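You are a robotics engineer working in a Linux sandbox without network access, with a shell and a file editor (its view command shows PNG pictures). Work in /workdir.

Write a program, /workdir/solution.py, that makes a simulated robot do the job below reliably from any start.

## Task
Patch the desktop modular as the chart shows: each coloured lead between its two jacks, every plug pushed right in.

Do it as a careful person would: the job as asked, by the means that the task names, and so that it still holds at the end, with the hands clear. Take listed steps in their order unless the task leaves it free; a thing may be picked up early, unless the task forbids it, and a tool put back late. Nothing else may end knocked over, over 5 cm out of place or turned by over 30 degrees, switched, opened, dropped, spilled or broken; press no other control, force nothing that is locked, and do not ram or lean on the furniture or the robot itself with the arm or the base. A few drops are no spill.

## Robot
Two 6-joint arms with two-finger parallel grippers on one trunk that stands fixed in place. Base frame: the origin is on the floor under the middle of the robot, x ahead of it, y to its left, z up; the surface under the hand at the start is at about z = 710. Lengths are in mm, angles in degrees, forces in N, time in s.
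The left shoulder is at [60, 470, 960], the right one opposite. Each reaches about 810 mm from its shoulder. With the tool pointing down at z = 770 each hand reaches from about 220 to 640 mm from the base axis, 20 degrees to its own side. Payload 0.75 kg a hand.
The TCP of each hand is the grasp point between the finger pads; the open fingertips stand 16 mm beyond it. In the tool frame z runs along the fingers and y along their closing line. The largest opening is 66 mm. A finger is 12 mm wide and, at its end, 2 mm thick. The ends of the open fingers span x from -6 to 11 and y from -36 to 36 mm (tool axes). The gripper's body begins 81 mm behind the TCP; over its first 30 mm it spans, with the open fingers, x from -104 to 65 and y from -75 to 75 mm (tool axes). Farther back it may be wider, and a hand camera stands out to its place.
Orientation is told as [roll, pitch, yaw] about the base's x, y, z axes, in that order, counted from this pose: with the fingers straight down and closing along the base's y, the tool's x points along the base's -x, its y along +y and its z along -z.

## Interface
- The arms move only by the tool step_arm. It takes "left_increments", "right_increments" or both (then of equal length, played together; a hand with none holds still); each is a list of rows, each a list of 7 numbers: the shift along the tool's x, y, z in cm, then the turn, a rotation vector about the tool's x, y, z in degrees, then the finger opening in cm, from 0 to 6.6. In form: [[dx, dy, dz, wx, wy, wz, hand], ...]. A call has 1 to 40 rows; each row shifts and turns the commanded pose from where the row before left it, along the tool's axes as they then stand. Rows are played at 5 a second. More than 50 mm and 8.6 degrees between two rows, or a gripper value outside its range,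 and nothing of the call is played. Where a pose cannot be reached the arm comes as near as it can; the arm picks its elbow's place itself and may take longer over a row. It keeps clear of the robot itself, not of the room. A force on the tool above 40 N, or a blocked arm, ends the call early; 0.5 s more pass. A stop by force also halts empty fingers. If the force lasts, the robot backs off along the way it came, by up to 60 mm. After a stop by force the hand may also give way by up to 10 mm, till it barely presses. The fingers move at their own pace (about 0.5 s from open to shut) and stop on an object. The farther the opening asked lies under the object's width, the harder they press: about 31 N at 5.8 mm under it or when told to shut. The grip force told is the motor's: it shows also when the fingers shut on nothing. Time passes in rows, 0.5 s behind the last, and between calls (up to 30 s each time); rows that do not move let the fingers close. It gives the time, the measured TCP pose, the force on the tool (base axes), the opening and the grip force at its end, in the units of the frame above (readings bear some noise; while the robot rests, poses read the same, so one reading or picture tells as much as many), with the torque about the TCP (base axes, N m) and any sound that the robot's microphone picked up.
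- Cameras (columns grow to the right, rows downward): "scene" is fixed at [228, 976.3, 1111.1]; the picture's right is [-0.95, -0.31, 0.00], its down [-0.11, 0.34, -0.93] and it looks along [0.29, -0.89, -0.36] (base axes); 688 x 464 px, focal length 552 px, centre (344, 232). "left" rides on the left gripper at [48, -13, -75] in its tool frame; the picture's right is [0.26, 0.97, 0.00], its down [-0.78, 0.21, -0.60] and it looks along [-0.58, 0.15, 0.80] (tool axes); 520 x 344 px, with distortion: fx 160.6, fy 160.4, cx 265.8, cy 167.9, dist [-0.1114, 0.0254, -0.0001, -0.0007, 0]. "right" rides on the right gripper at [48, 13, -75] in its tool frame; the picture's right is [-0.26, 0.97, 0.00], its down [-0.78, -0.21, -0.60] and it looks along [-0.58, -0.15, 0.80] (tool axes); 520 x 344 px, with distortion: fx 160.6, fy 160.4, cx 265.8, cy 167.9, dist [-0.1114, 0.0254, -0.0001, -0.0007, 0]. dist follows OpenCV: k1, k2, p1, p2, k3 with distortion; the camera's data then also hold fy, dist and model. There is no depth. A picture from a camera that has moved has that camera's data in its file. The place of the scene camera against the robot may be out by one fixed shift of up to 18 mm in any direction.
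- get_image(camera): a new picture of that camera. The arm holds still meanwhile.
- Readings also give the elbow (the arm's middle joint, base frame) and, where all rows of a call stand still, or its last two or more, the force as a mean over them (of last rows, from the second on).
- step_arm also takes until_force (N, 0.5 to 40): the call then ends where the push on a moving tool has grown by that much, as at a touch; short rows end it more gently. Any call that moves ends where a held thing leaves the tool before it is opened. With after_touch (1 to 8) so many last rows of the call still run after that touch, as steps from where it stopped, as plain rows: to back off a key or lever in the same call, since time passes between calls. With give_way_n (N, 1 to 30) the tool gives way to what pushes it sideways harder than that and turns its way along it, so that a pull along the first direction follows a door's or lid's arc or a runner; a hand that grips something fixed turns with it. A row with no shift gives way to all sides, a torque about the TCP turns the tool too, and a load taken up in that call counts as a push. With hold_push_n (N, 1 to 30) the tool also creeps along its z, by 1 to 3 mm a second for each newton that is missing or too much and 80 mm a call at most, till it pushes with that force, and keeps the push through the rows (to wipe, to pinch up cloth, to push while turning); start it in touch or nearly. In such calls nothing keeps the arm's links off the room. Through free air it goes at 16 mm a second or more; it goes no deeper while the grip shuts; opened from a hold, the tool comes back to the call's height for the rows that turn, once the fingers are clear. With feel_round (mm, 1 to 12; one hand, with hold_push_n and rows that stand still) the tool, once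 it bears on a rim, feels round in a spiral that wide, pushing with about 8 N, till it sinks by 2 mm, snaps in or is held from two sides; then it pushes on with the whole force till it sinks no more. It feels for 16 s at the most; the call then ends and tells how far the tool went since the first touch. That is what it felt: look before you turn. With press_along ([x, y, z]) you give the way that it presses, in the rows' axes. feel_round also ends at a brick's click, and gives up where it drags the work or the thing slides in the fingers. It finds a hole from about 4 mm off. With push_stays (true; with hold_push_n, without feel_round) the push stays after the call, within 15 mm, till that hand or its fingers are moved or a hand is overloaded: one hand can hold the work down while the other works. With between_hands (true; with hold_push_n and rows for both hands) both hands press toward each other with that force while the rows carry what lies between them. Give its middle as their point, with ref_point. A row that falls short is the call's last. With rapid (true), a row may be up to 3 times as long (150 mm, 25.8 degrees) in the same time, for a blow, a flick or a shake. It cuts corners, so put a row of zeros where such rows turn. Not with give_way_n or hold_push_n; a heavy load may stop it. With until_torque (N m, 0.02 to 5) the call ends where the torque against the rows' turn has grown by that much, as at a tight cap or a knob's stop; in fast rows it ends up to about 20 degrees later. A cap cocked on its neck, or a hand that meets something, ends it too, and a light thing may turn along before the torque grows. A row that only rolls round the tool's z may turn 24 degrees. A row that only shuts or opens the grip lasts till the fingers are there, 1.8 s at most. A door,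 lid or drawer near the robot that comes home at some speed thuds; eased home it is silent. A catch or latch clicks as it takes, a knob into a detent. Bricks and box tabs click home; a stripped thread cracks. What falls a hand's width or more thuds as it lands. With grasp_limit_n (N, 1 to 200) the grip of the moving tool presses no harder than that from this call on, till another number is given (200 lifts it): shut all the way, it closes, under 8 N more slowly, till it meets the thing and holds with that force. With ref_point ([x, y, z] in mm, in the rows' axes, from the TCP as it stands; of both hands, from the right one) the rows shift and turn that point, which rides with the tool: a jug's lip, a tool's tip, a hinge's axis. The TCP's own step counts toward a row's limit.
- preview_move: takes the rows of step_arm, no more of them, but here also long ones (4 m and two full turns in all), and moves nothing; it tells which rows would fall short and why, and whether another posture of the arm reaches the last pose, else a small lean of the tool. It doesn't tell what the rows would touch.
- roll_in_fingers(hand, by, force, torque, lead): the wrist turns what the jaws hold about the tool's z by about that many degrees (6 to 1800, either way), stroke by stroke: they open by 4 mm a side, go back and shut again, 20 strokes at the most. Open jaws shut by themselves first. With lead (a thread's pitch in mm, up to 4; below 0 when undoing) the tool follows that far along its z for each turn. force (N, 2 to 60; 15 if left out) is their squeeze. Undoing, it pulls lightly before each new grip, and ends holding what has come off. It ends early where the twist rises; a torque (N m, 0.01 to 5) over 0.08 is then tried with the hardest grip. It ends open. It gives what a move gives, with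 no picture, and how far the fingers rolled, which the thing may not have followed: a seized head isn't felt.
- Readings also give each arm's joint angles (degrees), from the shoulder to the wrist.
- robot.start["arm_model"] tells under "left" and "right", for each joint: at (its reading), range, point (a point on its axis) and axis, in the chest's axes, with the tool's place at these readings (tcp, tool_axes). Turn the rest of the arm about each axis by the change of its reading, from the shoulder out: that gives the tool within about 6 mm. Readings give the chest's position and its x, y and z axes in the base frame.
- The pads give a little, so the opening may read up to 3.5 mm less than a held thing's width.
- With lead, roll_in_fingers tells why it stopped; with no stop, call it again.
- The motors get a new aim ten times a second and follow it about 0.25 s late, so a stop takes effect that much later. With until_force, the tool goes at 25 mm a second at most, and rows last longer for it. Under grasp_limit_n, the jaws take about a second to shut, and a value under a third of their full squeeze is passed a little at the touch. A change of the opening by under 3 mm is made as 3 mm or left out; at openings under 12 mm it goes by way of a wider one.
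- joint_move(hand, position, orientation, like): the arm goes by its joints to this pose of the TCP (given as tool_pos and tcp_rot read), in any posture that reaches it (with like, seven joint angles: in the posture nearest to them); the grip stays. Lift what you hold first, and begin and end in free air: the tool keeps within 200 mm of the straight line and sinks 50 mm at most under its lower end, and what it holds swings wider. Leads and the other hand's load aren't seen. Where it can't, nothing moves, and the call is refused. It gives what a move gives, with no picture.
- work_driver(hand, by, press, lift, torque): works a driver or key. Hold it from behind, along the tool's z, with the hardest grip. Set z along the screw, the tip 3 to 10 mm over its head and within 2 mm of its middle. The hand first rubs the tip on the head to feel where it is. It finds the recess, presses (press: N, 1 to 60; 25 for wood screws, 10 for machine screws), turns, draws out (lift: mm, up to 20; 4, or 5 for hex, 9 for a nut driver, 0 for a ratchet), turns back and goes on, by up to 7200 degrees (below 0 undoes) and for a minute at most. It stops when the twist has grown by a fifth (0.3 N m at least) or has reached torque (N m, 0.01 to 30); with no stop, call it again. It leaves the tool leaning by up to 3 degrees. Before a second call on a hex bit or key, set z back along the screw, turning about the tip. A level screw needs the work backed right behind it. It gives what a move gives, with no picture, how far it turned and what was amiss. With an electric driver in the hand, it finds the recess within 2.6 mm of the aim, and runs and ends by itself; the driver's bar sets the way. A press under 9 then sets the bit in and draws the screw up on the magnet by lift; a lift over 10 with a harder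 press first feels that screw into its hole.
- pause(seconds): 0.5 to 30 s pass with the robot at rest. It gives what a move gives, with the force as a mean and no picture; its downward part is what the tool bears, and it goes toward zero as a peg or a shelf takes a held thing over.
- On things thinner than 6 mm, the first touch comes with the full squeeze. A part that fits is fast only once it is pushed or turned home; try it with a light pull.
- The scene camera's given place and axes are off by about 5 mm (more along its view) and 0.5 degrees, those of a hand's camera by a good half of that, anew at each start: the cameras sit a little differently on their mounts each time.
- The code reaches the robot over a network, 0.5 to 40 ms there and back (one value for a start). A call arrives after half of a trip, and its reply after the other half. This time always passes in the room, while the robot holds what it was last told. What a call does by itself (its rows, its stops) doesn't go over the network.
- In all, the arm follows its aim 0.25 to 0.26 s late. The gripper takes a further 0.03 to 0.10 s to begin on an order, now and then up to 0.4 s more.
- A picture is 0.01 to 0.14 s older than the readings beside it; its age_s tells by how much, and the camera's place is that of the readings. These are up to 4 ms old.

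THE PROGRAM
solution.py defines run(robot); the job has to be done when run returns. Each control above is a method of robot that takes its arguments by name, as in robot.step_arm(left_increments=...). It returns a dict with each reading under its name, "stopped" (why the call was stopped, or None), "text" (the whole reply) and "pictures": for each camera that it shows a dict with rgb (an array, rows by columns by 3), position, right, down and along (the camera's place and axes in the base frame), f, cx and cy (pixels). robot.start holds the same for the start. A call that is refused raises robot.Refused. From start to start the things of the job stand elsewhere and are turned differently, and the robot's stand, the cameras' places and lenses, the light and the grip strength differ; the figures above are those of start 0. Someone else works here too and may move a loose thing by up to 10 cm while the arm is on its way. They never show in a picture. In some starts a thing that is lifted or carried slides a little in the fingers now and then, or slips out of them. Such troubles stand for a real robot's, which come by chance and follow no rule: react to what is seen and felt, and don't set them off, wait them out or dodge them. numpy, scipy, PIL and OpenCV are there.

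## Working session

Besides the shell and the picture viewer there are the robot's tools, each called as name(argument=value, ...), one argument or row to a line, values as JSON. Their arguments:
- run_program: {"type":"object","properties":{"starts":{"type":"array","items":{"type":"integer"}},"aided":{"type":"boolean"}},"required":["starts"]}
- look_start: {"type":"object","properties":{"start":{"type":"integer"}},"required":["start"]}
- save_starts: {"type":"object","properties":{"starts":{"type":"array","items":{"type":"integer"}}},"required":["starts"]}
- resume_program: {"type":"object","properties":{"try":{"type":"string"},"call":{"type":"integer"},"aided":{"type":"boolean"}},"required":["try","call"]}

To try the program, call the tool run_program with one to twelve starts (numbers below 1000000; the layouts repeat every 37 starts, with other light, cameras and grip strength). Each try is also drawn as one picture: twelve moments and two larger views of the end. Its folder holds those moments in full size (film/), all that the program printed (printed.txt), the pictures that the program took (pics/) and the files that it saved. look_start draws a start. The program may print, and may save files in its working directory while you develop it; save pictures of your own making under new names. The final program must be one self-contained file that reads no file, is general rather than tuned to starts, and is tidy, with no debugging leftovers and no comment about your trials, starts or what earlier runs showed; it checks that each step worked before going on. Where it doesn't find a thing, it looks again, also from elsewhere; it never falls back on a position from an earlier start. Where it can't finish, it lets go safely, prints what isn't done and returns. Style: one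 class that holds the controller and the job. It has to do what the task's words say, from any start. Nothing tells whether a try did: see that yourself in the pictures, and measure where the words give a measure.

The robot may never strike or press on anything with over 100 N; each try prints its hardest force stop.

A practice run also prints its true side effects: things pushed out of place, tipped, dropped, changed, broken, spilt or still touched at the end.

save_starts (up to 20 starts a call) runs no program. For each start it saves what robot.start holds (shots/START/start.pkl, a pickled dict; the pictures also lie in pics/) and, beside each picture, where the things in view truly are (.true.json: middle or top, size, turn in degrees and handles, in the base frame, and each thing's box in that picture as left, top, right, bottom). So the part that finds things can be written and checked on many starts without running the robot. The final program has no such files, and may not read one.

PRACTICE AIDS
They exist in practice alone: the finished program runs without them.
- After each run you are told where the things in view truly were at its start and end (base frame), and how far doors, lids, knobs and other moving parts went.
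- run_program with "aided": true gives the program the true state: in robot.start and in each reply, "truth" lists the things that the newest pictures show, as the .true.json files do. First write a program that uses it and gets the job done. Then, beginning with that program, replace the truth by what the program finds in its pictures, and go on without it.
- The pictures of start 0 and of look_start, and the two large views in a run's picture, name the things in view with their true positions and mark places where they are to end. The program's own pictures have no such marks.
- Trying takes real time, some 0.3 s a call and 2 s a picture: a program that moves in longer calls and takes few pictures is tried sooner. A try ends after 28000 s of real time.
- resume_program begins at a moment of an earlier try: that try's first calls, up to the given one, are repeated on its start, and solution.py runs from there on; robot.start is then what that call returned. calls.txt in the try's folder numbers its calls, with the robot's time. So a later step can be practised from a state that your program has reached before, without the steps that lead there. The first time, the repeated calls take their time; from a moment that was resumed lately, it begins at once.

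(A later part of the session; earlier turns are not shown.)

```bash
cd /workdir; cat src/40_plugs.py src/50_plan.py
```

```text
    # ---- Plugs in pictures

    def support_z(self, points):
        """Height of the desk or the panel under points."""
        on_case = box_distance(self.to_panel(points)[..., :2], CASE_LOW[:2], CASE_HIGH[:2]) < 0
        return np.where(on_case, self.panel[2], self.desk_z())

    def add_cues(self, view, colour):
        """Give a picture its maps of what is in sight, of a lead's colour, of greyness and of light."""
        tints = self.tints(view)
        wooden = (length(tints - WOOD) < 0.2) & (view.free > 0)
        wood = np.median(tints[wooden], axis=0) if wooden.sum() > 2000 else WOOD
        grey = np.clip(1.2 - 1.2 * length(tints) / length(wood), 0, 1)
        light = np.log(view.rgb.max(-1) + 15)
        view.colour = colour
        view.cues = np.dstack([view.free, colour_map(tints, colour, wood), grey, light]).astype(np.float32)

    def spot_plugs(self, view, colour):
        """Plugs of a colour that seem to lie on the desk or the panel, the clearest first."""
        self.add_cues(view, colour)
        paint = cv2.GaussianBlur(view.cues[..., 1] * view.free, (0, 0), 2)
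        peaks = np.argwhere((paint > 0.28) & (paint >= ndimage.maximum_filter(paint, 3) - 0.02)
                            & (ndimage.uniform_filter(paint, 41) < 0.6))
        if not len(peaks):
            return []
        sights = rays(view, peaks[np.argsort(-paint[tuple(peaks.T)]), ::-1])
        sights = sights[sights[:, 2] < -0.35]
        hits = [view.position + sights * ((z + BARREL_RADIUS - view.position[2]) / sights[:, 2:])
                for z in (self.panel[2], self.desk_z())]
        middles = np.where(self.support_z(hits[0])[:, None] > self.desk_z(), *hits)
        seeds = middles[np.sort(np.unique(np.round(middles / 4), axis=0, return_index=True)[1])]
        seeds = seeds[(length(seeds - view.position) < 520) & (self.chart_distance(seeds) > 0)
                      & (box_distance(seeds[:, :2], DESK_LOW, DESK_HIGH) < 0)][:600]
        if not len(seeds):
            return []
        yaws = np.arange(0, 360, 12.0)
        axes = np.tile(direction(yaws, 0), (len(seeds), 1))
        scores = loose_plug_score([view], np.repeat(seeds, len(yaws), 0) - BARREL_MIDDLE * axes, axes).reshape(len(seeds), -1)
        plugs, tried = [], []
        for index in np.argsort(-scores.max(1)):
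            if scores[index].max() < 0.5 or len(tried) >= 8:
                break
            if all(length(seeds[index] - earlier) > 12 for earlier in tried):
                tried.append(seeds[index])
                plug = self.fit_lying([view], [*seeds[index], yaws[scores[index].argmax()], 0], (3, 3, 0, 6, 0))
                plugs += [plug] if plug.score > 0.85 and np.all(plug.parts[:3] > (0.25, 0.35, 0.12)) else []
        plugs.sort(key=lambda plug: -plug.score)
        return [plug for k, plug in enumerate(plugs) if all(length(plug.middle - p.middle) > 11 for p in plugs[:k])]

    def fit_lying(self, views, start, spread):
        """Fit a loose plug by the middle of its barrel, its yaw and its pitch; lying flat is favoured."""
        def score(values):
            axes = direction(values[:, 3], values[:, 4])
            lift = values[:, 2] - self.support_z(values[:, :3]) - BARREL_RADIUS
            doubt = 0.012 * np.minimum(np.abs(lift), 6) + 0.006 * np.minimum(np.abs(values[:, 4]), 10)
            return loose_plug_score(views, values[:, :3] - BARREL_MIDDLE * axes, axes) - doubt

        values, best = climb(score, start, spread)
        axis = direction(values[3], values[4])
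        centre = values[:3] - BARREL_MIDDLE * axis
        parts = np.mean([loose_plug_evidence(view, centre[None], axis[None]) for view in views], axis=0)[:, 0]
        return SimpleNamespace(middle=values[:3], centre=centre, axis=axis, values=values, score=best, parts=parts,
                               colour=views[0].colour)

    def fit_hold(self, view, hold):
        """Measure how a plug lies in the fingers: its tilt, slide, depth, side shift and skew."""
        red, green, blue = np.moveaxis(view.rgb * np.exp(-np.insert(self.white[view.hand], 1, 0)), -1, 0)
        warmth = (red - blue) / max(np.median(red - blue), 15)
        view.contrasts = np.dstack([view.cues[..., 1], -warmth]).astype(np.float32)

        def poses(values):
            axes = direction(values[:, 4], values[:, 0])
            inward = direction(0.0, values[:, 0] + 90)
            pads = hold.pad + values[:, 2:3] * inward + values[:, 3:4] * [0, 1, 0]
            return pads + (values[:, 1:2] - GRIP_AT) * axes, axes

        def evidence(values):
            centres, axes = poses(values)
            return np.array(near_plug_evidence(view, centres @ view.tool[1].T + view.tool[0], axes @ view.tool[1].T))

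        def score(values):
            paint, metal, edges = evidence(values)
            moved = np.log1p(((values[:, :2] - hold.values[:2]) / (2, 3)) ** 2).sum(1)
            return 0.5 * paint + 0.5 * metal + edges - 0.008 * moved - 0.006 * np.sum((values[:, 2:] / (1.5, 1.2, 0.8)) ** 2, axis=1)

        grid = np.array(list(itertools.product(hold.values[0] + np.arange(-42, 43, 3), np.arange(-18, 13, 1.5), (0,),
                                               (-1.5, 0, 1.5), (0,))))
        starts = [hold.values, grid[score(grid).argmax()]]
        values = max((climb(score, start, (2.5, 1.5, 1, 1, 1), 9) for start in starts), key=lambda found: found[1])[0]
        (centre,), (axis,) = poses(values[None])
        paint, metal, edges = evidence(values[None])[:, 0]
        return SimpleNamespace(pad=hold.pad, axis=axis, centre=centre, values=values, paint=paint, metal=metal, edges=edges)

    def standing_centre(self, jack):
        return self.jack_place(jack) + (PLUG_TIP - self.depth_in(jack)) * UP

    def misses_at(self, plug):
        """How often a plug could not be picked up where it seems to lie."""
        return sum(length(place - plug.centre) < 20 for place in self.failed_picks[plug.colour])

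    def loose_plugs(self, view, colour):
        """The loose plugs of a colour in a picture, without any that line up with one in a jack."""
        stands = [self.standing_centre(jack) - BARREL_MIDDLE * UP for jack in self.jacks_with(colour)]
        return [plug for plug in self.spot_plugs(view, colour) if self.misses_at(plug) < 4
                and all(length(np.cross(unit(plug.middle - view.position), stand - view.position)) > 14 for stand in stands)]

    def jacks_with(self, colour):
        return [jack for jack in self.standing if self.standing[jack] == colour]

    def look_down(self, spot, height, aside=0.0, spin=0.0):
        """A picture of a spot on the desk, taken by the hand on its side."""
        hand = "left" if spot[1] > 0 else "right"
        target = np.array([spot[0], spot[1], self.desk_z()])
        return self.look(hand, target + [-30, aside * SIDE[hand], height], target, spin * SIDE[hand], margin=35)

    def note_leads(self, view):
        """Remember where a picture shows the leads that have not been seen yet."""
        for colour in self.wiring:
            if colour not in self.last_seen:
                plugs = self.loose_plugs(view, colour)[:2]
                self.last_seen.update({colour: [plug.centre for plug in plugs]} if plugs else {})

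    def survey(self):
        """Look over the desk on both sides of the modular until every lead has been seen."""
        for x, y in ((520, 330), (640, 430), (430, 430)):
            for side in (-1, 1):
                view = len(self.last_seen) < len(self.wiring) and self.look_down((x, self.panel[1] + y * side), 280)
                if view:
                    self.note_leads(view)

    def search(self, colour, thorough):
        """Yield the loose plugs of a colour that each of ever more pictures shows, likely places first.

        Short of a thorough search, it looks only near where they were, and not among the cables on the panel.
        """
        hints = self.last_seen.get(colour, [])
        anchors = hints or [self.jack_place(jack) for jack in self.jacks_with(colour)]
        spots = [(x, self.panel[1] + y * side, spin) for side in (1, -1) for x, y, spin in
                 ((620, 290, 0), (600, 480, 0), (480, 300, 0), (460, 480, 0), (340, 320, -90), (720, 380, 0),
                  (560, 100, 0), (400, 100, 0), (310, 100, -90))[:9 if thorough else 5]]
        spots.sort(key=lambda spot: min((length(anchor[:2] - spot[:2]) for anchor in anchors), default=0))
        for x, y, spin in [(*hint[:2], 0) for hint in hints[:1]] + spots[:None if thorough else 2]:
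            view = self.look_down((x, y), 260, spin=spin)
            plugs = [plug for plug in (self.loose_plugs(view, colour) if view else ())
                     if self.support_z(plug.middle) < self.panel[2] or thorough and plug.score > 1.1]
            if plugs:
                yield view, plugs

    def find_plugs(self, colour, thorough):
        """The loose plugs of a lead, each seen from two sides."""
        wanted = 2 - len(self.jacks_with(colour))
        for first, guesses in self.search(colour, thorough):
            for aside in (90, -90):
                second = self.look_down(guesses[0].centre, 200, aside)
                if second is None:
                    continue
                self.add_cues(second, colour)
                plugs = [self.fit_pair(first, second, guess) for guess in guesses[:wanted + 1]]
                plugs = sorted((plug for plug in plugs if plug), key=lambda plug: -plug.score)[:wanted]
                if plugs:
                    self.last_seen[colour] = [plug.centre for plug in plugs]
                    return plugs
        return []

    def fit_pair(self, first, second, guess):
        """Fit a loose plug to two pictures, flat on its support or higher up along the first line of sight."""
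        up_sight = (first.position - guess.middle) / (first.position - guess.middle)[2]
        lowest = self.desk_z() + BARREL_RADIUS - guess.middle[2]
        starts = np.array([[*(guess.middle + rise * up_sight), guess.values[3], pitch]
                           for rise in np.arange(lowest, 50, 3) for pitch in (-36, -24, -12, 0, 12, 24, 36)])
        axes = direction(starts[:, 3], starts[:, 4])
        best = starts[loose_plug_score([first, second], starts[:, :3] - BARREL_MIDDLE * axes, axes).argmax()]
        flat = self.fit_lying([second], guess.values, (4, 4, 0, 3, 0))
        if flat.score > 1.0 and length(flat.middle - guess.middle) < 5 and abs(wrap(flat.values[3] - guess.values[3])) < 5:
            return flat
        plug = self.fit_lying([first, second], best, (3, 3, 3, 5, 7))
        return plug if plug.score > 0.8 and plug.parts[0] > 0.25 and plug.parts[3] > 0.8 else None

    def sight_jack(self, view, jack):
        """Where a picture shows the mouth of a jack, going by the rings around it; None if it can't tell."""
        if not self.match_rings(view, 9):
            return None
        place = self.jack_place(jack)
        rings = self.from_panel(JACK_PLACES[view.jacks]) - place

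        def misses(error):
            pixels = project(view, place + error[:3] + rings @ turn(error[3:]).T)
            return np.concatenate([(pixels - view.pixels).ravel() / 0.5, error / (3, 3, 2.5, 0.4, 0.4, 0.4)])

        error = least_squares(misses, np.zeros(6), loss="soft_l1").x
        return place + error[:3] if length(error[:2]) < 7 else None

    def measure_standing(self, view, jack, mouth):
        """How deep a picture shows the plug in a jack, near the depth that it is thought to have, and how clearly."""
        self.add_cues(view, self.standing[jack])
        depths = self.depth_in(jack) + np.arange(-7, 5.1, 0.5)
        centres = mouth + (PLUG_TIP - depths[:, None]) * UP
        sight, paint, _, _ = sample_plug(view, centres, np.tile(-UP, (len(depths), 1)))
        best = np.argmax(sight["barrel"] * (paint["barrel"] - 0.33 * paint["collar"] - 0.33 * paint["relief"]))
        return depths[best], sight["barrel"][best] * (paint["barrel"][best] - 0.5 * paint["by barrel"][best])


    # ---- Choosing how to move a plug

    def rate_way(self, hand, axes, positions, opening, but=None, tips_touch=False):
        """Rate a straight approach through some TCP positions: (merit, postures at its start), or None."""
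        postures = [inverse(hand, position, axes, 10) for position in positions]
        if not all(postures):
            return None
        starts = []
        for way in ([min(found, key=lambda q: np.abs(q - start).sum()) for found in postures] for start in postures[0]):
            bend = np.abs(np.array(way)[:, 4]).min()
            if bend > 9 and np.abs(np.diff(way, axis=0)).max() < 45:
                starts.append(way[0])
        if not starts:
            return None
        local = np.concatenate([finger_points(opening), BODY_POINTS])
        spare = 9.0 * tips_touch * (local[:, 2:] > 0) * UP
        points = np.concatenate([local @ axes.T + position + spare for position in positions[-2:]])
        room = self.room_distance(points, but).min()
        if room < 2:
            return None
        cables = self.plug_distance(points, but, 30, 35)
        stretch = length(positions[-1] - HAND_LENGTH * axes[:, 2] - SHOULDER * [1, -SIDE[hand], 1])
        merit = (min(room, 12) / 12 + 0.6 * min(bend, 28) / 28 - np.clip((stretch - 500) / 90, 0, 1) ** 2
                 + 0.5 * np.tanh(np.minimum(cables, 0).mean() / 1.5))
        return merit, starts

    def jack_approach(self, hand, jack, hold, opening=14.0):
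        """The best way for a hand with a hold to come down on a jack, or None."""
        best, place = None, self.jack_place(jack)
        depth = HOME if self.wiring_colour(jack) else STANDING + 7
        for azimuth in range(60, 301, 10):
            axes = hold_axes(-UP, direction(azimuth, 0.0), hold.values[0])
            axes = swing(axes @ hold.axis, -UP) @ axes
            tcp = place - axes @ (hold.centre + PLUG_TIP * hold.axis)
            rating = self.rate_way(hand, axes, [tcp + rise * UP for rise in (60, 5, -depth - 4)], opening, jack)
            if rating:
                merit = (rating[0] - 0.1 * abs(azimuth - 180) / 90 - 0.4 * self.setbacks[hand, jack, azimuth // 30]
                         - 0.25 * self.setbacks[hand, jack])
                if best is None or merit > best.merit:
                    best = SimpleNamespace(merit=merit, axes=axes, postures=rating[1], mark=(hand, jack, azimuth // 30))
        return best

    def wiring_colour(self, jack):
        return next((colour for colour, jacks in self.wiring.items() if jack in jacks), None)

    @staticmethod
    def desk_way(plug, tilt, roll, aside):
        """Hold, tool axes and TCP positions for taking a loose plug, with the hand rolled and shifted to one side of it."""
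        hold = make_hold(tilt, False)
        outward = turn(roll * plug.axis) @ unit(UP - plug.axis * plug.axis[2])
        axes = hold_axes(plug.axis, outward, tilt)
        tcp = plug.centre - axes @ hold.centre + aside * unit(axes[:, 1] * [1, 1, 0])
        return hold, axes, [tcp + 55 * UP - 25 * plug.axis, tcp + 22 * UP, tcp]

    def desk_grasps(self, plug, tilts=(45, 40, 33, 25, 15)):
        """For each hand and tilt, the best way to take a loose plug."""
        for hand, tilt in itertools.product(HANDS, tilts):
            best = None
            for roll, aside in ((0, 0), (0, 3), (10, 0), (10, 3), (19, 1), (19, 4), (27, 5)):
                cost = (roll / 24) ** 2 + aside / 15 + ((45 - tilt) / 22) ** 2 / (1 + (45 - tilt) / 45)
                for side in (1, -1)[:1 + (roll + aside > 0)] if best is None or best.merit < 1.5 - cost else ():
                    hold, axes, positions = self.desk_way(plug, tilt, side * roll, side * aside)
                    rating = self.rate_way(hand, axes, positions, PLUG_OPENING, tips_touch=True)
                    mark = hand, plug.colour, tilt, side * roll
                    merit = rating[0] - cost - 0.3 * self.setbacks[mark] if rating else None
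                    if rating and (best is None or merit > best.merit):
                        best = SimpleNamespace(hand=hand, plug=plug, jack=None, hold=hold, lean=(side * roll, side * aside),
                                               mark=mark, postures=rating[1], merit=merit)
            if best:
                best.merit -= 0.4 * self.misses_at(plug)
                yield best

    def jack_grasps(self, jack):
        """For each hand and tilt, the best way to take a plug that stands in a jack."""
        for hand, tilt in itertools.product(HANDS, (54, 46, 36)):
            hold = make_hold(tilt, True)
            approach = self.jack_approach(hand, jack, hold, PLUG_OPENING)
            if approach:
                yield SimpleNamespace(hand=hand, plug=None, jack=jack, hold=hold, **vars(approach))

    def dragged(self, place, jack):
        """Where a loose plug ends up when the other end of its lead is taken to a jack."""
        offset = (place - self.jack_place(jack)) * [1, 1, 0]
        return place - unit(offset) * max(length(offset) - LEAD_DRAG, 0)

    def drag_risk(self, place, jack):
        """From 0 to 1, how likely a loose plug is dragged to an awkward place when its lead goes to a jack."""
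        if length((place - self.jack_place(jack))[:2]) < LEAD_DRAG - 30:
            return 0.0
        place = self.dragged(place, jack)
        beside_case = box_distance(self.to_panel(place)[:2], CASE_LOW[:2], CASE_HIGH[:2])
        return float(np.clip((120 - min(beside_case, self.chart_distance(place))) / 80, 0, 1))

    def crowding(self, place, colour):
        """How much the other leads' loose plugs are in the way at a place."""
        return sum(max(1 - length(place - other) / 90, 0)
                   for name, others in self.last_seen.items() if name != colour for other in others)

    def landing_place(self, hand, colour):
        """A free place on a hand's side of the modular for the hanging end of a lead."""
        def cost(place):
            return (2 * self.crowding(place, colour) + max(100 - self.chart_distance(place + [40, 0, 0]), 0) / 30
                    + abs(place[0] - 530) / 150 + abs(self.to_panel(place)[1]) / 100)

        places = [self.from_panel(np.array([x, y * SIDE[hand], BARREL_RADIUS - CASE_HEIGHT]))
                  for x in range(20, 221, 20) for y in (330, 350, 370)]
        return min(places, key=cost)

    def tether(self, place, colour):
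        """How far a place is from the jack in which a lead has a plug."""
        return max((length(place - self.jack_place(jack)) for jack in self.jacks_with(colour)), default=0)

    def resting_places(self, hand, colour):
        """Yield places beside the modular where the held plug can be laid and easily taken again, the best first."""
        hold, now = self.held[hand], self.pose(hand)[0]
        options = []
        for x, y, yaw in itertools.product(range(-20, 181, 40), (-340, -300, -265, 265, 300, 340), range(-60, 61, 20)):
            centre, axis = self.from_panel(np.array([x, y, BARREL_RADIUS - CASE_HEIGHT])), direction(yaw, 0.0)
            if (self.tether(centre + PLUG_BACK * axis, colour) < LEAD_SPAN and centre[0] > 400
                    and self.chart_distance(centre + PLUG_TIP * axis) > 35):
                cost = 3 * self.crowding(centre, colour) + length(centre - now) / 300 + abs(yaw) / 100 - abs(y) / 150
                options.append((cost + self.setbacks["laid", x, y], len(options), centre, axis, ("laid", x, y)))
        for _, _, centre, axis, mark in sorted(options):
            axes = hold_axes(axis, UP, hold.values[0])
            axes = swing(axes @ hold.axis, axis) @ axes
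            tcp = centre - axes @ hold.centre
            rating = self.rate_way(hand, axes, [tcp + rise * UP for rise in (60, 22, 0)], PLUG_OPENING, tips_touch=True)
            if rating and any(self.desk_grasps(SimpleNamespace(centre=centre, axis=axis, colour=colour), (40,))):
                self.setbacks[mark] += 1
                yield SimpleNamespace(centre=centre, axes=axes, postures=rating[1])

    def showing_postures(self, hand, colour):
        """Postures in which the held plug lies level and the hand's camera sees it against the bare desk, the nearest first."""
        hold, now = self.held[hand], self.pose(hand)[0]
        options = []
        for x, y, yaw in itertools.product((-30, 30, 90), range(-270, 271, 60), range(-75, 76, 25)):
            centre, axis = self.from_panel(np.array([x, y, 135.0])), direction(yaw, 0.0)
            axes = hold_axes(axis, UP, hold.values[0])
            tcp = centre - axes @ hold.centre
            sights = centre + np.outer((-15, 15, 50), axis) - (tcp + axes @ camera_place(hand))
            behind = tcp + axes @ camera_place(hand) + sights * (self.desk_z() - tcp[2] - axes[2] @ camera_place(hand)) / sights[:, 2:]
            if (self.tether(centre, colour) < LEAD_SPAN and sights[:, 2].max() < 0 and self.chart_distance(behind).min() > 30
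                    and box_distance(behind[:, :2], DESK_LOW, DESK_HIGH).max() < -20
                    and box_distance(self.to_panel(behind)[:, :2], CASE_LOW[:2], CASE_HIGH[:2]).min() > 45):
                options.append((length(tcp - now) + abs(yaw), len(options), tcp, axes))
        for _, _, tcp, axes in sorted(options):
            postures = [q for q in inverse(hand, tcp, axes, 10) if abs(q[4]) > 9 and self.clearance(hand, q) > 30]
            if postures:
                yield postures

    def span(self, jack, other):
        return length(self.jack_place(jack) - self.jack_place(other))

    def rate_jacks(self, colour):
        """The cost for each hand of a visit to each jack, and of all moves from each jack to each of a lead's own.

        A move without any trouble costs 1.
        """
        visits = collections.defaultdict(lambda: np.inf)
        for hand, jack in itertools.product(HANDS, JACKS):
            holds = [make_hold(tilt, True) for tilt in (46, 36) if self.standing.get(jack, colour) == colour]
            approach = next(filter(None, (self.jack_approach(hand, jack, hold, PLUG_OPENING) for hold in holds)), None)
            if approach:
                visits[hand, jack] = FULL_MERIT - approach.merit
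        routes = collections.defaultdict(lambda: np.inf)
        for target, other in itertools.permutations(self.wiring[colour]):
            routes[target, target] = 0.0
            stops = [jack for jack in JACKS if jack == target or jack not in self.standing and 0 < self.span(jack, other) < LEAD_SPAN]
            for hand in HANDS * 2:
                onward = 1 + min(visits[hand, stop] + routes[stop, target] for stop in stops)
                for jack in set(JACKS) - self.seated:
                    routes[jack, target] = min(routes[jack, target], visits[hand, jack] + onward)
        return visits, routes

    def cost_after(self, colour, jack, partner, visits, routes):
        """The cost of the moves that a lead still needs with one plug in a jack.

        Its partner is the jack in which the other plug stands, or the place where that lies.
        """
        costs = []
        for target, other in itertools.permutations(self.wiring[colour]):
            if isinstance(partner, tuple):
                span = self.span(jack, partner)
                rest = routes[partner, other] + (span / LEAD_SPAN) ** 2 / 4 if span < LEAD_SPAN else np.inf
            else:
                hand = "left" if self.to_panel(partner)[1] > 0 else "right"
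                rest = 1 + 4 * self.drag_risk(partner, jack) + min(visits[hand, stop] + routes[stop, other] for stop in JACKS
                                                                   if 0 < self.span(stop, jack) < LEAD_SPAN)
            costs.append(routes[jack, target] + rest + self.span(jack, target) / 2000)
        return min(costs)

    def best_move(self, colour, choices):
        """The cheapest move among some choices, or None.

        A choice has the grasps of one plug, its partner (None if the lead is to be hoisted) and a surcharge.
        """
        best, ratings = None, self.rate_jacks(colour)
        for grasps, partner, surcharge in choices:
            for hand in {grasp.hand for grasp in grasps}:
                end = self.landing_place(hand, colour) if partner is None else partner
                jacks = [jack for jack in JACKS if jack not in self.standing or partner is None and jack == grasps[0].jack]
                options = [(surcharge + self.cost_after(colour, jack, end, *ratings) + FULL_MERIT - grasp.merit, jack, grasp)
                           for jack in jacks for grasp in grasps if grasp.hand == hand]
                for cost, jack, grasp in sorted(options, key=lambda option: option[0]):
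                    approach = cost < (best.cost if best else np.inf) and self.jack_approach(hand, jack, grasp.hold)
                    if approach and (best is None or cost + FULL_MERIT - approach.merit < best.cost):
                        best = SimpleNamespace(grasp=grasp, jack=jack, hoist=partner is None,
                                               cost=cost + FULL_MERIT - approach.merit)
        return best

    def plan_move(self, colour):
        """The best next move for a lead: a grasp, the jack to take the plug to, and whether to hoist the lead on the way.

        No plug is pushed home while the other end is loose: by a plug that just stands, the lead can still be hoisted.
        """
        jacks = self.jacks_with(colour)
        if set(jacks) == set(self.wiring[colour]):
            moves = [SimpleNamespace(grasp=grasp, jack=jack, hoist=False, cost=self.setbacks["push", jack] - grasp.merit / 4)
                     for jack in jacks if jack not in self.seated for grasp in self.jack_grasps(jack)]
            return min(moves, key=lambda move: move.cost, default=None)
        if len(jacks) == 2:
            return self.best_move(colour, [(list(self.jack_grasps(jack)), other, 0) for jack, other in itertools.permutations(jacks)
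                                           if jack not in self.wiring[colour]])
        hoists = self.setbacks["hoist", colour]
        may_hoist = bool(jacks) and jacks[0] not in self.seated and hoists < 4
        plugs = self.find_plugs(colour, thorough=not may_hoist)
        grasps = [[grasp for grasp in self.desk_grasps(plug) if not may_hoist or grasp.merit > 0.35 - 0.4 * hoists] for plug in plugs]
        if jacks:
            choices = [(some, jacks[0], 0) for some in grasps]
        else:
            choices = [(some, None, HOIST_COST) for some in grasps]
            choices += [(grasps[k], plugs[1 - k].centre, FULL_MERIT - max(grasp.merit for grasp in grasps[1 - k]))
                        for k in range(2) if len(plugs) == 2 and grasps[1 - k]]
        move = self.best_move(colour, choices)
        if not move and not may_hoist:
            grasps = [grasp for plug in plugs for grasp in self.desk_grasps(plug, (33, 18, 3, -15, -30))]
            move = grasps and SimpleNamespace(grasp=max(grasps, key=lambda grasp: grasp.merit), jack=None, hoist=not jacks)
        return move or self.best_move(colour, [(list(self.jack_grasps(jack)), None, 0) for jack in jacks])

    def spare_jacks(self, hand, colour, source):
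        """Free jacks in which the held plug could stand, the one that it came from first."""
        merits = {}
        for jack in JACKS:
            if jack not in self.standing and self.tether(self.jack_place(jack), colour) < LEAD_SPAN:
                approach = self.jack_approach(hand, jack, self.held[hand])
                if approach:
                    merits[jack] = approach.merit + (jack == source) - length(self.jack_place(jack) - self.pose(hand)[0]) / 500
        return sorted(merits, key=merits.get, reverse=True)
```

```bash
cd /workdir; cat dev_wrap.py dev_all.py dev_hoist.py lg.py ed.py
```

```text
# ---------------- dev wrapper
import pickle, time, traceback, copy, resource
T0 = time.time(); LIMIT = 2700; MOVES = 45
np.set_printoptions(suppress=True, linewidth=250, precision=1)
LOG = []
class Spy:
    def __init__(s, robot): s.r = robot; s.n = 0; s.start = robot.start; s.Refused = robot.Refused; s.truth = None; s.calls = []
    def __getattr__(s, name):
        def f(**kw):
            try: out = getattr(s.r, name)(**kw)
            except s.Refused as e: LOG.append(f'{s.n}    REFUSED {name} {np.array(kw.get("position", 0))} {np.array(kw.get("like", 0))} {str(e)[:160]}'); raise
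            s.n += 1
            if name == 'get_image': s.truth = out.get('truth')
            else:
                s.calls.append((s.n, name, {k: v for k, v in out.items() if k not in ('pictures', 'truth', 'text')}))
                if out['stopped'] or 'out of reach' in out['text']: LOG.append(f'{s.n}    STOP {name} {str(out["stopped"] or out["text"][out["text"].index("out of reach"):].split(chr(10))[0])[:200]!r}')
                if out.get('heard'): LOG.append(f'{s.n}    heard {out["heard"]}')
            return out
        return f
def brief(x):
    if isinstance(x, (float, np.floating)): return f'{x:.2f}'
    if isinstance(x, np.ndarray): return str(x) if x.ndim < 2 else 'R'
    if isinstance(x, SimpleNamespace):
        if hasattr(x, 'focal'): return f'view{x.n}'
        if hasattr(x, 'hoist'): return f'{brief(x.grasp)} to {x.jack}{" HOIST" if x.hoist else ""}'
        if hasattr(x, 'hold'): return f'grasp({x.hand} tilt {x.hold.values[0]:.0f} {x.jack or (x.lean, brief(x.plug))} m {x.merit:.1f})'
        if hasattr(x, 'edges'): return f'hold({x.values} p {x.paint:.2f} m {getattr(x, "metal", 9):.2f} e {x.edges:.2f})'
        if hasattr(x, 'parts'): return f'plug({x.centre.round()} yaw {x.values[3]:.0f} pitch {x.values[4]:.0f} s {x.score:.2f})'
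        return 'ns'
    if isinstance(x, (list, tuple)) and not all(isinstance(y, int) for y in x): return '(' + ', '.join(map(brief, x)) + ')'
    return str(x)
class Dev(Patcher):
    def __init__(s, robot):
        s.views = []; s.tag = ''; s.states = {}
        super().__init__(Spy(robot))
    def picture(s, hand):
        v = super().picture(hand); v.n = s.robot.n; v.truth = s.robot.truth; v.tag = s.tag; v.open = s.opening(hand); v.hold = s.held[hand]; v.standing = dict(s.standing); v.seated = set(s.seated); s.views.append(v)
        for old in s.views[-9:-8]:
            keep = any(old is r for r in s.ring_views)
            for k in ('cues', 'contrasts') + (() if keep else ('rgb', 'free')): vars(old).pop(k, None)
        return v
    def play(s, hand, poses, rest=0):
        r = super().play(hand, poses, rest)
        if s.robot.calls: s.robot.calls[-1] += ((hand, posed(hand, s.read_joints[hand], *s.command[hand]) - s.read_joints[hand], s.lags[hand].copy(), s.tag),)
        return r
    def plan_move(s, colour):
        s.states[s.robot.n] = copy.deepcopy({k: v for k, v in vars(s).items() if k not in ('robot', 'views', 'states', 'ring_views', 'reading', 'read_joints', 'aim')})
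        LOG.append(f'{s.robot.n} ==== {colour}  t {time.time() - T0:.0f} cpu {time.process_time():.0f} rss {resource.getrusage(0).ru_maxrss // 1000}'); s.dump(False)
        if time.time() - T0 > LIMIT or len(s.states) > MOVES: raise TimeoutError('dev cap')
        return super().plan_move(colour)
    def dump(s, full=True):
        open('log.txt', 'w').write('\n'.join(LOG) + '\n')
        if not full: return
        V = [{k: x for k, x in vars(v).items() if k in ('hand','joints','read_tool','focal','centre','distortion','mount','position','axes','tool','n','truth','tag','open','jacks','pixels','colour','hold','standing','seated','mouth')} for v in s.views]
        pickle.dump(dict(views=V, panel=s.panel, errors=s.errors, chart=s.chart, white=s.white, calls=s.robot.calls, states=s.states), open('log.pkl', 'wb'))
def trace(name, only_false=False, show=lambda s, a: ''):
    inner = getattr(Dev, name, None)
    if inner is None: return
    def f(s, *a, **k):
        old = s.tag
        if not only_false: s.tag = name
        r = inner(s, *a, **k); s.tag = old
        if not (only_false and r): LOG.append(f'{s.robot.n}  {name} {show(s, a)} -> {brief(r)}')
        return r
    setattr(Dev, name, f)
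def tr(s, a):
    if a and len(a) == 3 and s.robot.truth and isinstance(a[1], tuple): return str(a[1]) + str([(t['centre'][2], t.get('tilt')) for t in s.robot.truth if t['name'].endswith('plug') and length((s.jack_place(a[1]) - t['centre'])[:2]) < 20]).replace('.0', '')
    c = s.views[-1].colour if s.views and hasattr(s.views[-1], 'colour') else '?'
    return str([(t['centre'], t.get('tilt')) for t in s.robot.truth if t['name'] == c + ' patch plug']).replace('.0', '') if s.robot.truth else ''
for n in ('take_loose', 'take_standing', 'grip_standing', 'read_chart', 'clear_mouth', 'lead_order', 'inspect'): trace(n)
trace('lay_down', show=lambda s, a: brief(s.last_seen[a[1]]))
trace('survey', show=lambda s, a: {k: [p[:2].round().tolist() for p in v] for k, v in s.last_seen.items()})
for n in ('find_plugs', 'measure_standing'): trace(n, show=tr)
trace('plan_move'); trace('enter_jack', show=lambda s, a: f'{a[1]} q {s.joints(a[0]).round()}')
trace('calibrate', show=lambda s, a: f'{s.panel} {s.errors[a[0]]} {len(s.ring_views)}')
trace('close_on', show=lambda s, a: f'{s.opening(a[0])} ' + (f'tilt {s.held[a[0]].values[0]:.1f} pad {s.held[a[0]].pad}' if s.held[a[0]] else ''))
trace('measure_hold', show=lambda s, a: f'open {s.opening(a[0])}')
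def local(s, h, d): return d @ about_z(heading(s.pose(h)[1][:, 2]))
trace('lower', show=lambda s, a: f'at {local(s, a[0], s.point_of(a[0], a[1]) - getattr(s, "aim", a[2]) if s.held[a[0]] else s.point_of(a[0], a[1]) - a[2])} F {s.force(a[0])}')
_fh = Dev.find_hole
def fh(s, hand, aim):
    s.aim = aim; v = s.views[-1]; LOG.append(f'{s.robot.n}  ring {len(getattr(v, "jacks", []))} {aim - min((s.jack_place(j) for j in JACKS), key=lambda p: length(p - aim))}')
    r = _fh(s, hand, aim); del s.aim; return r
Dev.find_hole = fh
trace('sight_jack_', show=lambda s, a: f'{len(a[0].jacks)} off {brief(s.ring_offset(a[0], a[1]))} #')
trace('ring_offset_', show=lambda s, a: f'{len(a[0].jacks)}')
_slide, _play = Dev.slide, Dev.play
def play(s, hand, poses, rest=0):
    r = _play(s, hand, poses, rest)
    if s.tag == 'slide':
        h = s.held[hand]; d = local(s, hand, s.point_of(hand, h.centre + h.axis * ((h.pad - h.centre) @ h.axis)) - s.mouth)
        s.steps.append(f'{s.mouth[2] - s.point_of(hand, s.tip_of(hand))[2]:.0f}{"~" if len(poses) > 1 else ":"}{s.down:.0f}({d[0]:.1f},{d[1]:.1f})')
    return r
_pa = Dev.pushing_aim
def pa(s, hand, point, goal, idle, down, side=(0, 0, 0)): s.down = down; return _pa(s, hand, point, goal, idle, down, side)
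def slide(s, hand, mouth, depth, limit):
    s.mouth, s.steps, old, s.tag = mouth, [], s.tag, 'slide'; r = _slide(s, hand, mouth, depth, limit); s.tag = old
    LOG.append(f'{s.robot.n}  slide {depth:.0f} ' + ' '.join(s.steps) + (' SNAP' if s.heard("snap") else '' if r > -99 else ' ASTRAY')); return r
Dev.play, Dev.slide, Dev.pushing_aim = play, slide, pa
_touch = Dev.touch
def touch(s, hand, point, spot):
    r = _touch(s, hand, point, spot); LOG.append(f'{s.robot.n}  T {local(s, hand, r - getattr(s, "aim", spot))}'); return r
Dev.touch = touch
trace('is_caught', show=lambda s, a: '%.1f/%.1f' % s.wiggle); trace('hoist', show=lambda s, a: brief(s.last_seen.get(a[1])) + str(s.snagged or '')); trace('follow', True, lambda s, a: f'{a[0]} at {s.pose(a[0])[0].round()} snag {s.snagged} open {s.opening(a[0])}'); trace('deliver'); trace('forget', show=lambda s, a: a[0])
_strain = Dev.strain
def strain(s, hand):
    r = _strain(s, hand)
    if r > 12: LOG.append(f'{s.robot.n}  strain {r:.0f} F {s.force(hand).round()}')
    return r
Dev.strain = strain
def spy(s, hand, jack, mouth):
    if SPY: old, s.tag = s.tag, 'spy'; v = s.picture(hand); v.mouth = mouth; s.tag = old
Dev.spy = spy; SPY = True
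trace('refind_panel', show=lambda s, a: f'{s.panel}'); trace('inspect_hold'); trace('hover', True)
trace('travel', True, lambda s, a: f'{a[0]} {s.joints(a[0]).round()} to {a[1].round()}')
trace('swing_to', show=lambda s, a: f'{a[0]} to {a[1].round()}')
trace('guide', True, lambda s, a: f'miss {a[2] - s.point_of(a[0], a[1])} F {s.force(a[0])} q {s.joints(a[0]).round()}')
def finale(b):
    if b.robot.truth is None: return
    T = {}
    try:
        for h in HANDS:
            for eye, y in (((-120, 90, 280), 40), ((-170, 130, 190), 90), ((-170, 20, 190), 30), ((-10, 100, 230), 90), ((-60, 280, 190), 100)):
                b.tag = 'end'; v = b.look(h, b.from_panel(np.array(eye) * [1, SIDE[h], 1]), b.from_panel(np.array([0, y*SIDE[h], 0])))
                for t in (v.truth if v else []):
                    if t['name'].endswith('plug'): T[t['name'], round(t['centre'][0]/15), round(t['centre'][1]/15)] = t
            b.park(h)
        ok = set()
        for t in T.values():
            j = min(JACKS, key=lambda j: length(b.jack_place(j) - t['centre'])); c = t['name'].split()[0]
            if j in b.wiring.get(c, []) and t['centre'][2] <= 755 and t['tilt'] < 6: ok.add(j)
            else: LOG.append(f'BAD {c} {j} {t["centre"]} {t["tilt"]}')
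        print('TRUE OK', len(ok), 'of 12'); LOG.append(f'TRUE OK {len(ok)} believed {len(b.seated)}')
    except Exception: LOG.append(traceback.format_exc())
def run(robot):
    global T0
    b = Dev(robot); T0 = time.time()
    try: b.patch(); b.finish()
    except TimeoutError: print('dev cap')
    except Exception: LOG.append(traceback.format_exc()); print(traceback.format_exc()[-300:])
    print('seated', len(b.seated), 'moves', len(b.states), 'setbacks', sum(b.setbacks.values()), 'real', round(time.time() - T0)); b.dump()
    if FINALE: finale(b); b.dump()
VARS = [(0, ((80, 500), (75, 420), (10, 340), (-80, 260), (-160, 190))),
        (0, ((130, 500), (125, 430), (40, 380), (-80, 330), (-170, 270), (-200, 190))),
        (-22, ((130, 500), (125, 430), (40, 380), (-80, 330), (-170, 270), (-200, 190))),
        (-12, ((70, 510), (70, 440), (20, 390), (-100, 350), (-200, 300), (-210, 200)))]
def far_plug(b, hand, colour, place):
    b.robot.get_image(camera='scene'); tcp = b.pose(hand)[0]
    T = [t for t in b.robot.truth if t['name'] == colour + ' patch plug' and length(t['centre'] - tcp) > 50]
    S = np.array([1, SIDE[hand], 1])
    return [*((T[0]['centre'] - place) * S).round(), SIDE[hand] * ((T[0]['yaw'] + 180) % 180 - 90), T[0].get('tilt', 0)] if T else None
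def run(robot):
    global T0
    b = Dev(robot); T0 = time.time()
    try:
        for hand in HANDS: b.renew_command(hand)
        for hand in HANDS: b.calibrate(hand)
        b.wiring = b.read_chart(); b.survey()
        for colour in ('yellow', 'purple'):
            b.in_work = colour
            for _ in range(3):
                m = b.plan_move(colour); hand = m.grasp.hand
                if b.take_loose(m.grasp, colour): break
            else: continue
            place = b.landing_place(hand, colour); S = np.array([1, SIDE[hand], 1])
            for k, (d, pts) in enumerate(VARS):
                now = b.joints(hand)
                for yaw in (d, d - 15, d + 15, d - 30):
                    postures = inverse(hand, place + [-40, 0, 300], hold_axes(direction(1.0 * yaw * SIDE[hand], 0.0), UP, 50))
                    if postures: break
                middle = min(postures, key=lambda q: np.abs(q - now).sum())
                top, *way = [placed(hand, middle, place + a * direction(1.0 * d * SIDE[hand], 0.0) + h * UP) for a, h in pts]
                out = {}
                b.travel(hand, top); out['tcp'] = ((b.pose(hand)[0] - place) * S).round().tolist(); out['yaw'] = yaw
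                out['t0'] = far_plug(b, hand, colour, place)
                b.play(hand, [b.command[hand]], rest=1); out['t1'] = far_plug(b, hand, colour, place)
                b.play(hand, [b.command[hand]], rest=5); out['t2'] = far_plug(b, hand, colour, place)
                b.go(hand, way, stride=15); out['down'] = far_plug(b, hand, colour, place)
                b.hover(hand, (0, 0) if hand == 'left' else (5, 2)); out['hover'] = far_plug(b, hand, colour, place)
                b.shift(hand, 50 * UP)
                LOG.append(f'0 EXP {hand} {k} {b.to_panel(place).round().tolist()} ' + str(out).replace('np.float64', ''))
            b.lay_down(hand, colour)
    except Exception: LOG.append(traceback.format_exc()); print(traceback.format_exc()[-300:])
    b.dump(False)
import sys,re
run=sys.argv[1]; lo,hi=(int(sys.argv[2]),int(sys.argv[3])) if len(sys.argv)>3 else (0,1e9); FULL=len(sys.argv)>4
num=lambda s:[float(x) for x in re.findall(r'-?\d+\.?\d*(?:e-?\d+)?',s)]
out=[]
for l in open(f'runs/{run}/log.txt').read().split('\n'):
    m=re.match(r'(\d+) +(\S+) *(.*)',l)
    if not m:
        if l.strip(): out.append('\n'+l[:200])
        continue
    n,k,r=int(m[1]),m[2],m[3]
    if not lo<=n<=hi: continue
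    pre,_,res=r.rpartition('->'); res=res.strip(); t=None
    if k=='====': t=f'\n{n} {r.split()[0][:3]}:'
    elif k=='plan_move':
        g=re.match(r'grasp\((\w)\w+ tilt (\S+) (.*) m (\S+)\) to (.*)',res)
        if not g: t='NO MOVE'
        else:
            v=num(g[3]); src=f'{v[0]:.0f}{v[1]:.0f}' if len(v)==2 else f'[{v[2]:.0f},{v[3]:.0f}'+(f',{v[4]:.0f}' if v[4]>722 else '')+f' y{(v[5]+180)%360-180:.0f}'+(f' r{v[0]:.0f}' if v[0] else '')+']'
            t=f'{g[1].upper()}{g[2]} {src} m{g[4]}>'+re.sub(r'[(), ]','',g[5])
    elif k=='find_plugs': t=('notfound'+re.sub(r'[ ]','',pre)) if res=='()' else (f'F{re.sub(" ","",pre)}' if FULL else None)
    elif k=='measure_hold':
        v=num(res); t=f'C{v[0]:.0f},{v[1]:.0f}'+('' if v[-3]>.5 and v[-2]>.55 and v[-1]>.6 else f'(p{v[-3]:.1f} m{v[-2]:.1f} e{v[-1]:.1f})')
    elif k=='measure_standing':
        v=num(res); z=num(pre)[2:]; t=f'M{v[0]:.0f}@{v[1]:.1f}'+(f'/{784-z[0]:.0f}'+(f't{z[1]:.0f}' if z[1]>4 else '') if z else '')
    elif k=='close_on': w=float(res); t=None if 11.2<w<13 else f'width{w:.1f}'
    elif k=='T': v=num(r); t=f'T({v[0]:.1f},{v[1]:.1f},{v[2]:.1f})' if FULL else f'T{v[2]:.0f}'
    elif k=='slide':
        st=r.split(); tail=[x for x in st if x in('SNAP','ASTRAY')]; d=st[0]; st=[x if FULL else re.sub(r'\(.*','',x) for x in st[1:] if x not in tail]
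        if FULL: t=f's{d} '+' '.join(st+tail)
        elif d in('37','4'): t=('push' if d=='37' else 'pull')+(st[-1] if st else '-')+''.join(tail)
        elif st: t='s'+st[-1]+''.join(tail)
    elif k=='is_caught': t=f'W{pre.strip()}'+('' if res=='True' else 'FALSE')
    elif k=='STOP': t='OOR' if 'out of reach' in r else 'FORCE' if 'passed its limit' in r else 'STOP:'+r[35:90]
    elif k=='heard': t=None if 'snap' in r else 'heard '+r
    elif k in('take_loose','take_standing'): t=None if res=='True' else k+'FAIL'
    elif k=='grip_standing': t='gripFAIL' if res=='None' else None
    elif k=='enter_jack': t='enterFAIL' if res=='None' else None
    elif k=='deliver': t='' if res=='None' else '='+re.sub(r'[(), ]','',res)
    elif k=='hoist': t='hoist'+str([round(x) for x in num(pre)[:2]]).replace(' ','')+(' SNAG' if '{' in pre else '')
    elif k=='lay_down': t='LAY'+str([round(x) for x in num(pre)[:3]]).replace(' ','')
    elif k=='guide': v=num(pre); t=f'guideFAIL({v[0]:.0f},{v[1]:.0f},{v[2]:.0f})'
    elif k=='follow': t='SNAG'+str([round(x) for x in num(pre)[:3]]).replace(' ','') if '{' in pre else None
    elif k=='lower': t='L'+str(num(pre)[:3]).replace(' ','') if FULL else None
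    elif k=='ring': t='R'+r.replace('  ',' ') if FULL else None
    elif k=='calibrate': t='P'+str([round(x) for x in num(pre)[:4]]).replace(' ','') if lo==0 and not out else None
    elif k in('survey','read_chart','lead_order','swing_to'): t=None
    elif k in('clear_mouth','inspect_hold','hover','travel','inspect'): t=k+('FAIL' if k in('hover','travel') else '')
    elif k=='strain': t='strain'+r.split()[0]
    elif k=='refind_panel': t='refind'+str([round(x) for x in num(pre)[:4]]).replace(' ','')+res[0]
    else: t=k+' '+r[:100]
    if t: out.append(t)
print(re.sub(r'(T-?\d+)( T-?\d+)+',lambda m:'T'+m[0].replace(' T',',')[1:],' '.join(out)))
def sub(f,a,b,n=1):
    f=f if '.' in f else F[f]; s=open(f).read(); assert s.count(a)>=1,(f,a); open(f,'w').write(s.replace(a,b) if n==0 else s.replace(a,b,n))
def between(f,a,b,new):
    f=f if '.' in f else F[f]; s=open(f).read(); i=s.index(a); j=s.index(b,i) if b else len(s); open(f,'w').write(s[:i]+new+s[j:])
F={'head':'src/10_head.py','vis':'src/20_vision.py','cls':'src/30_class.py','plugs':'src/40_plugs.py','plan':'src/50_plan.py','job':'src/60_job.py'}
```

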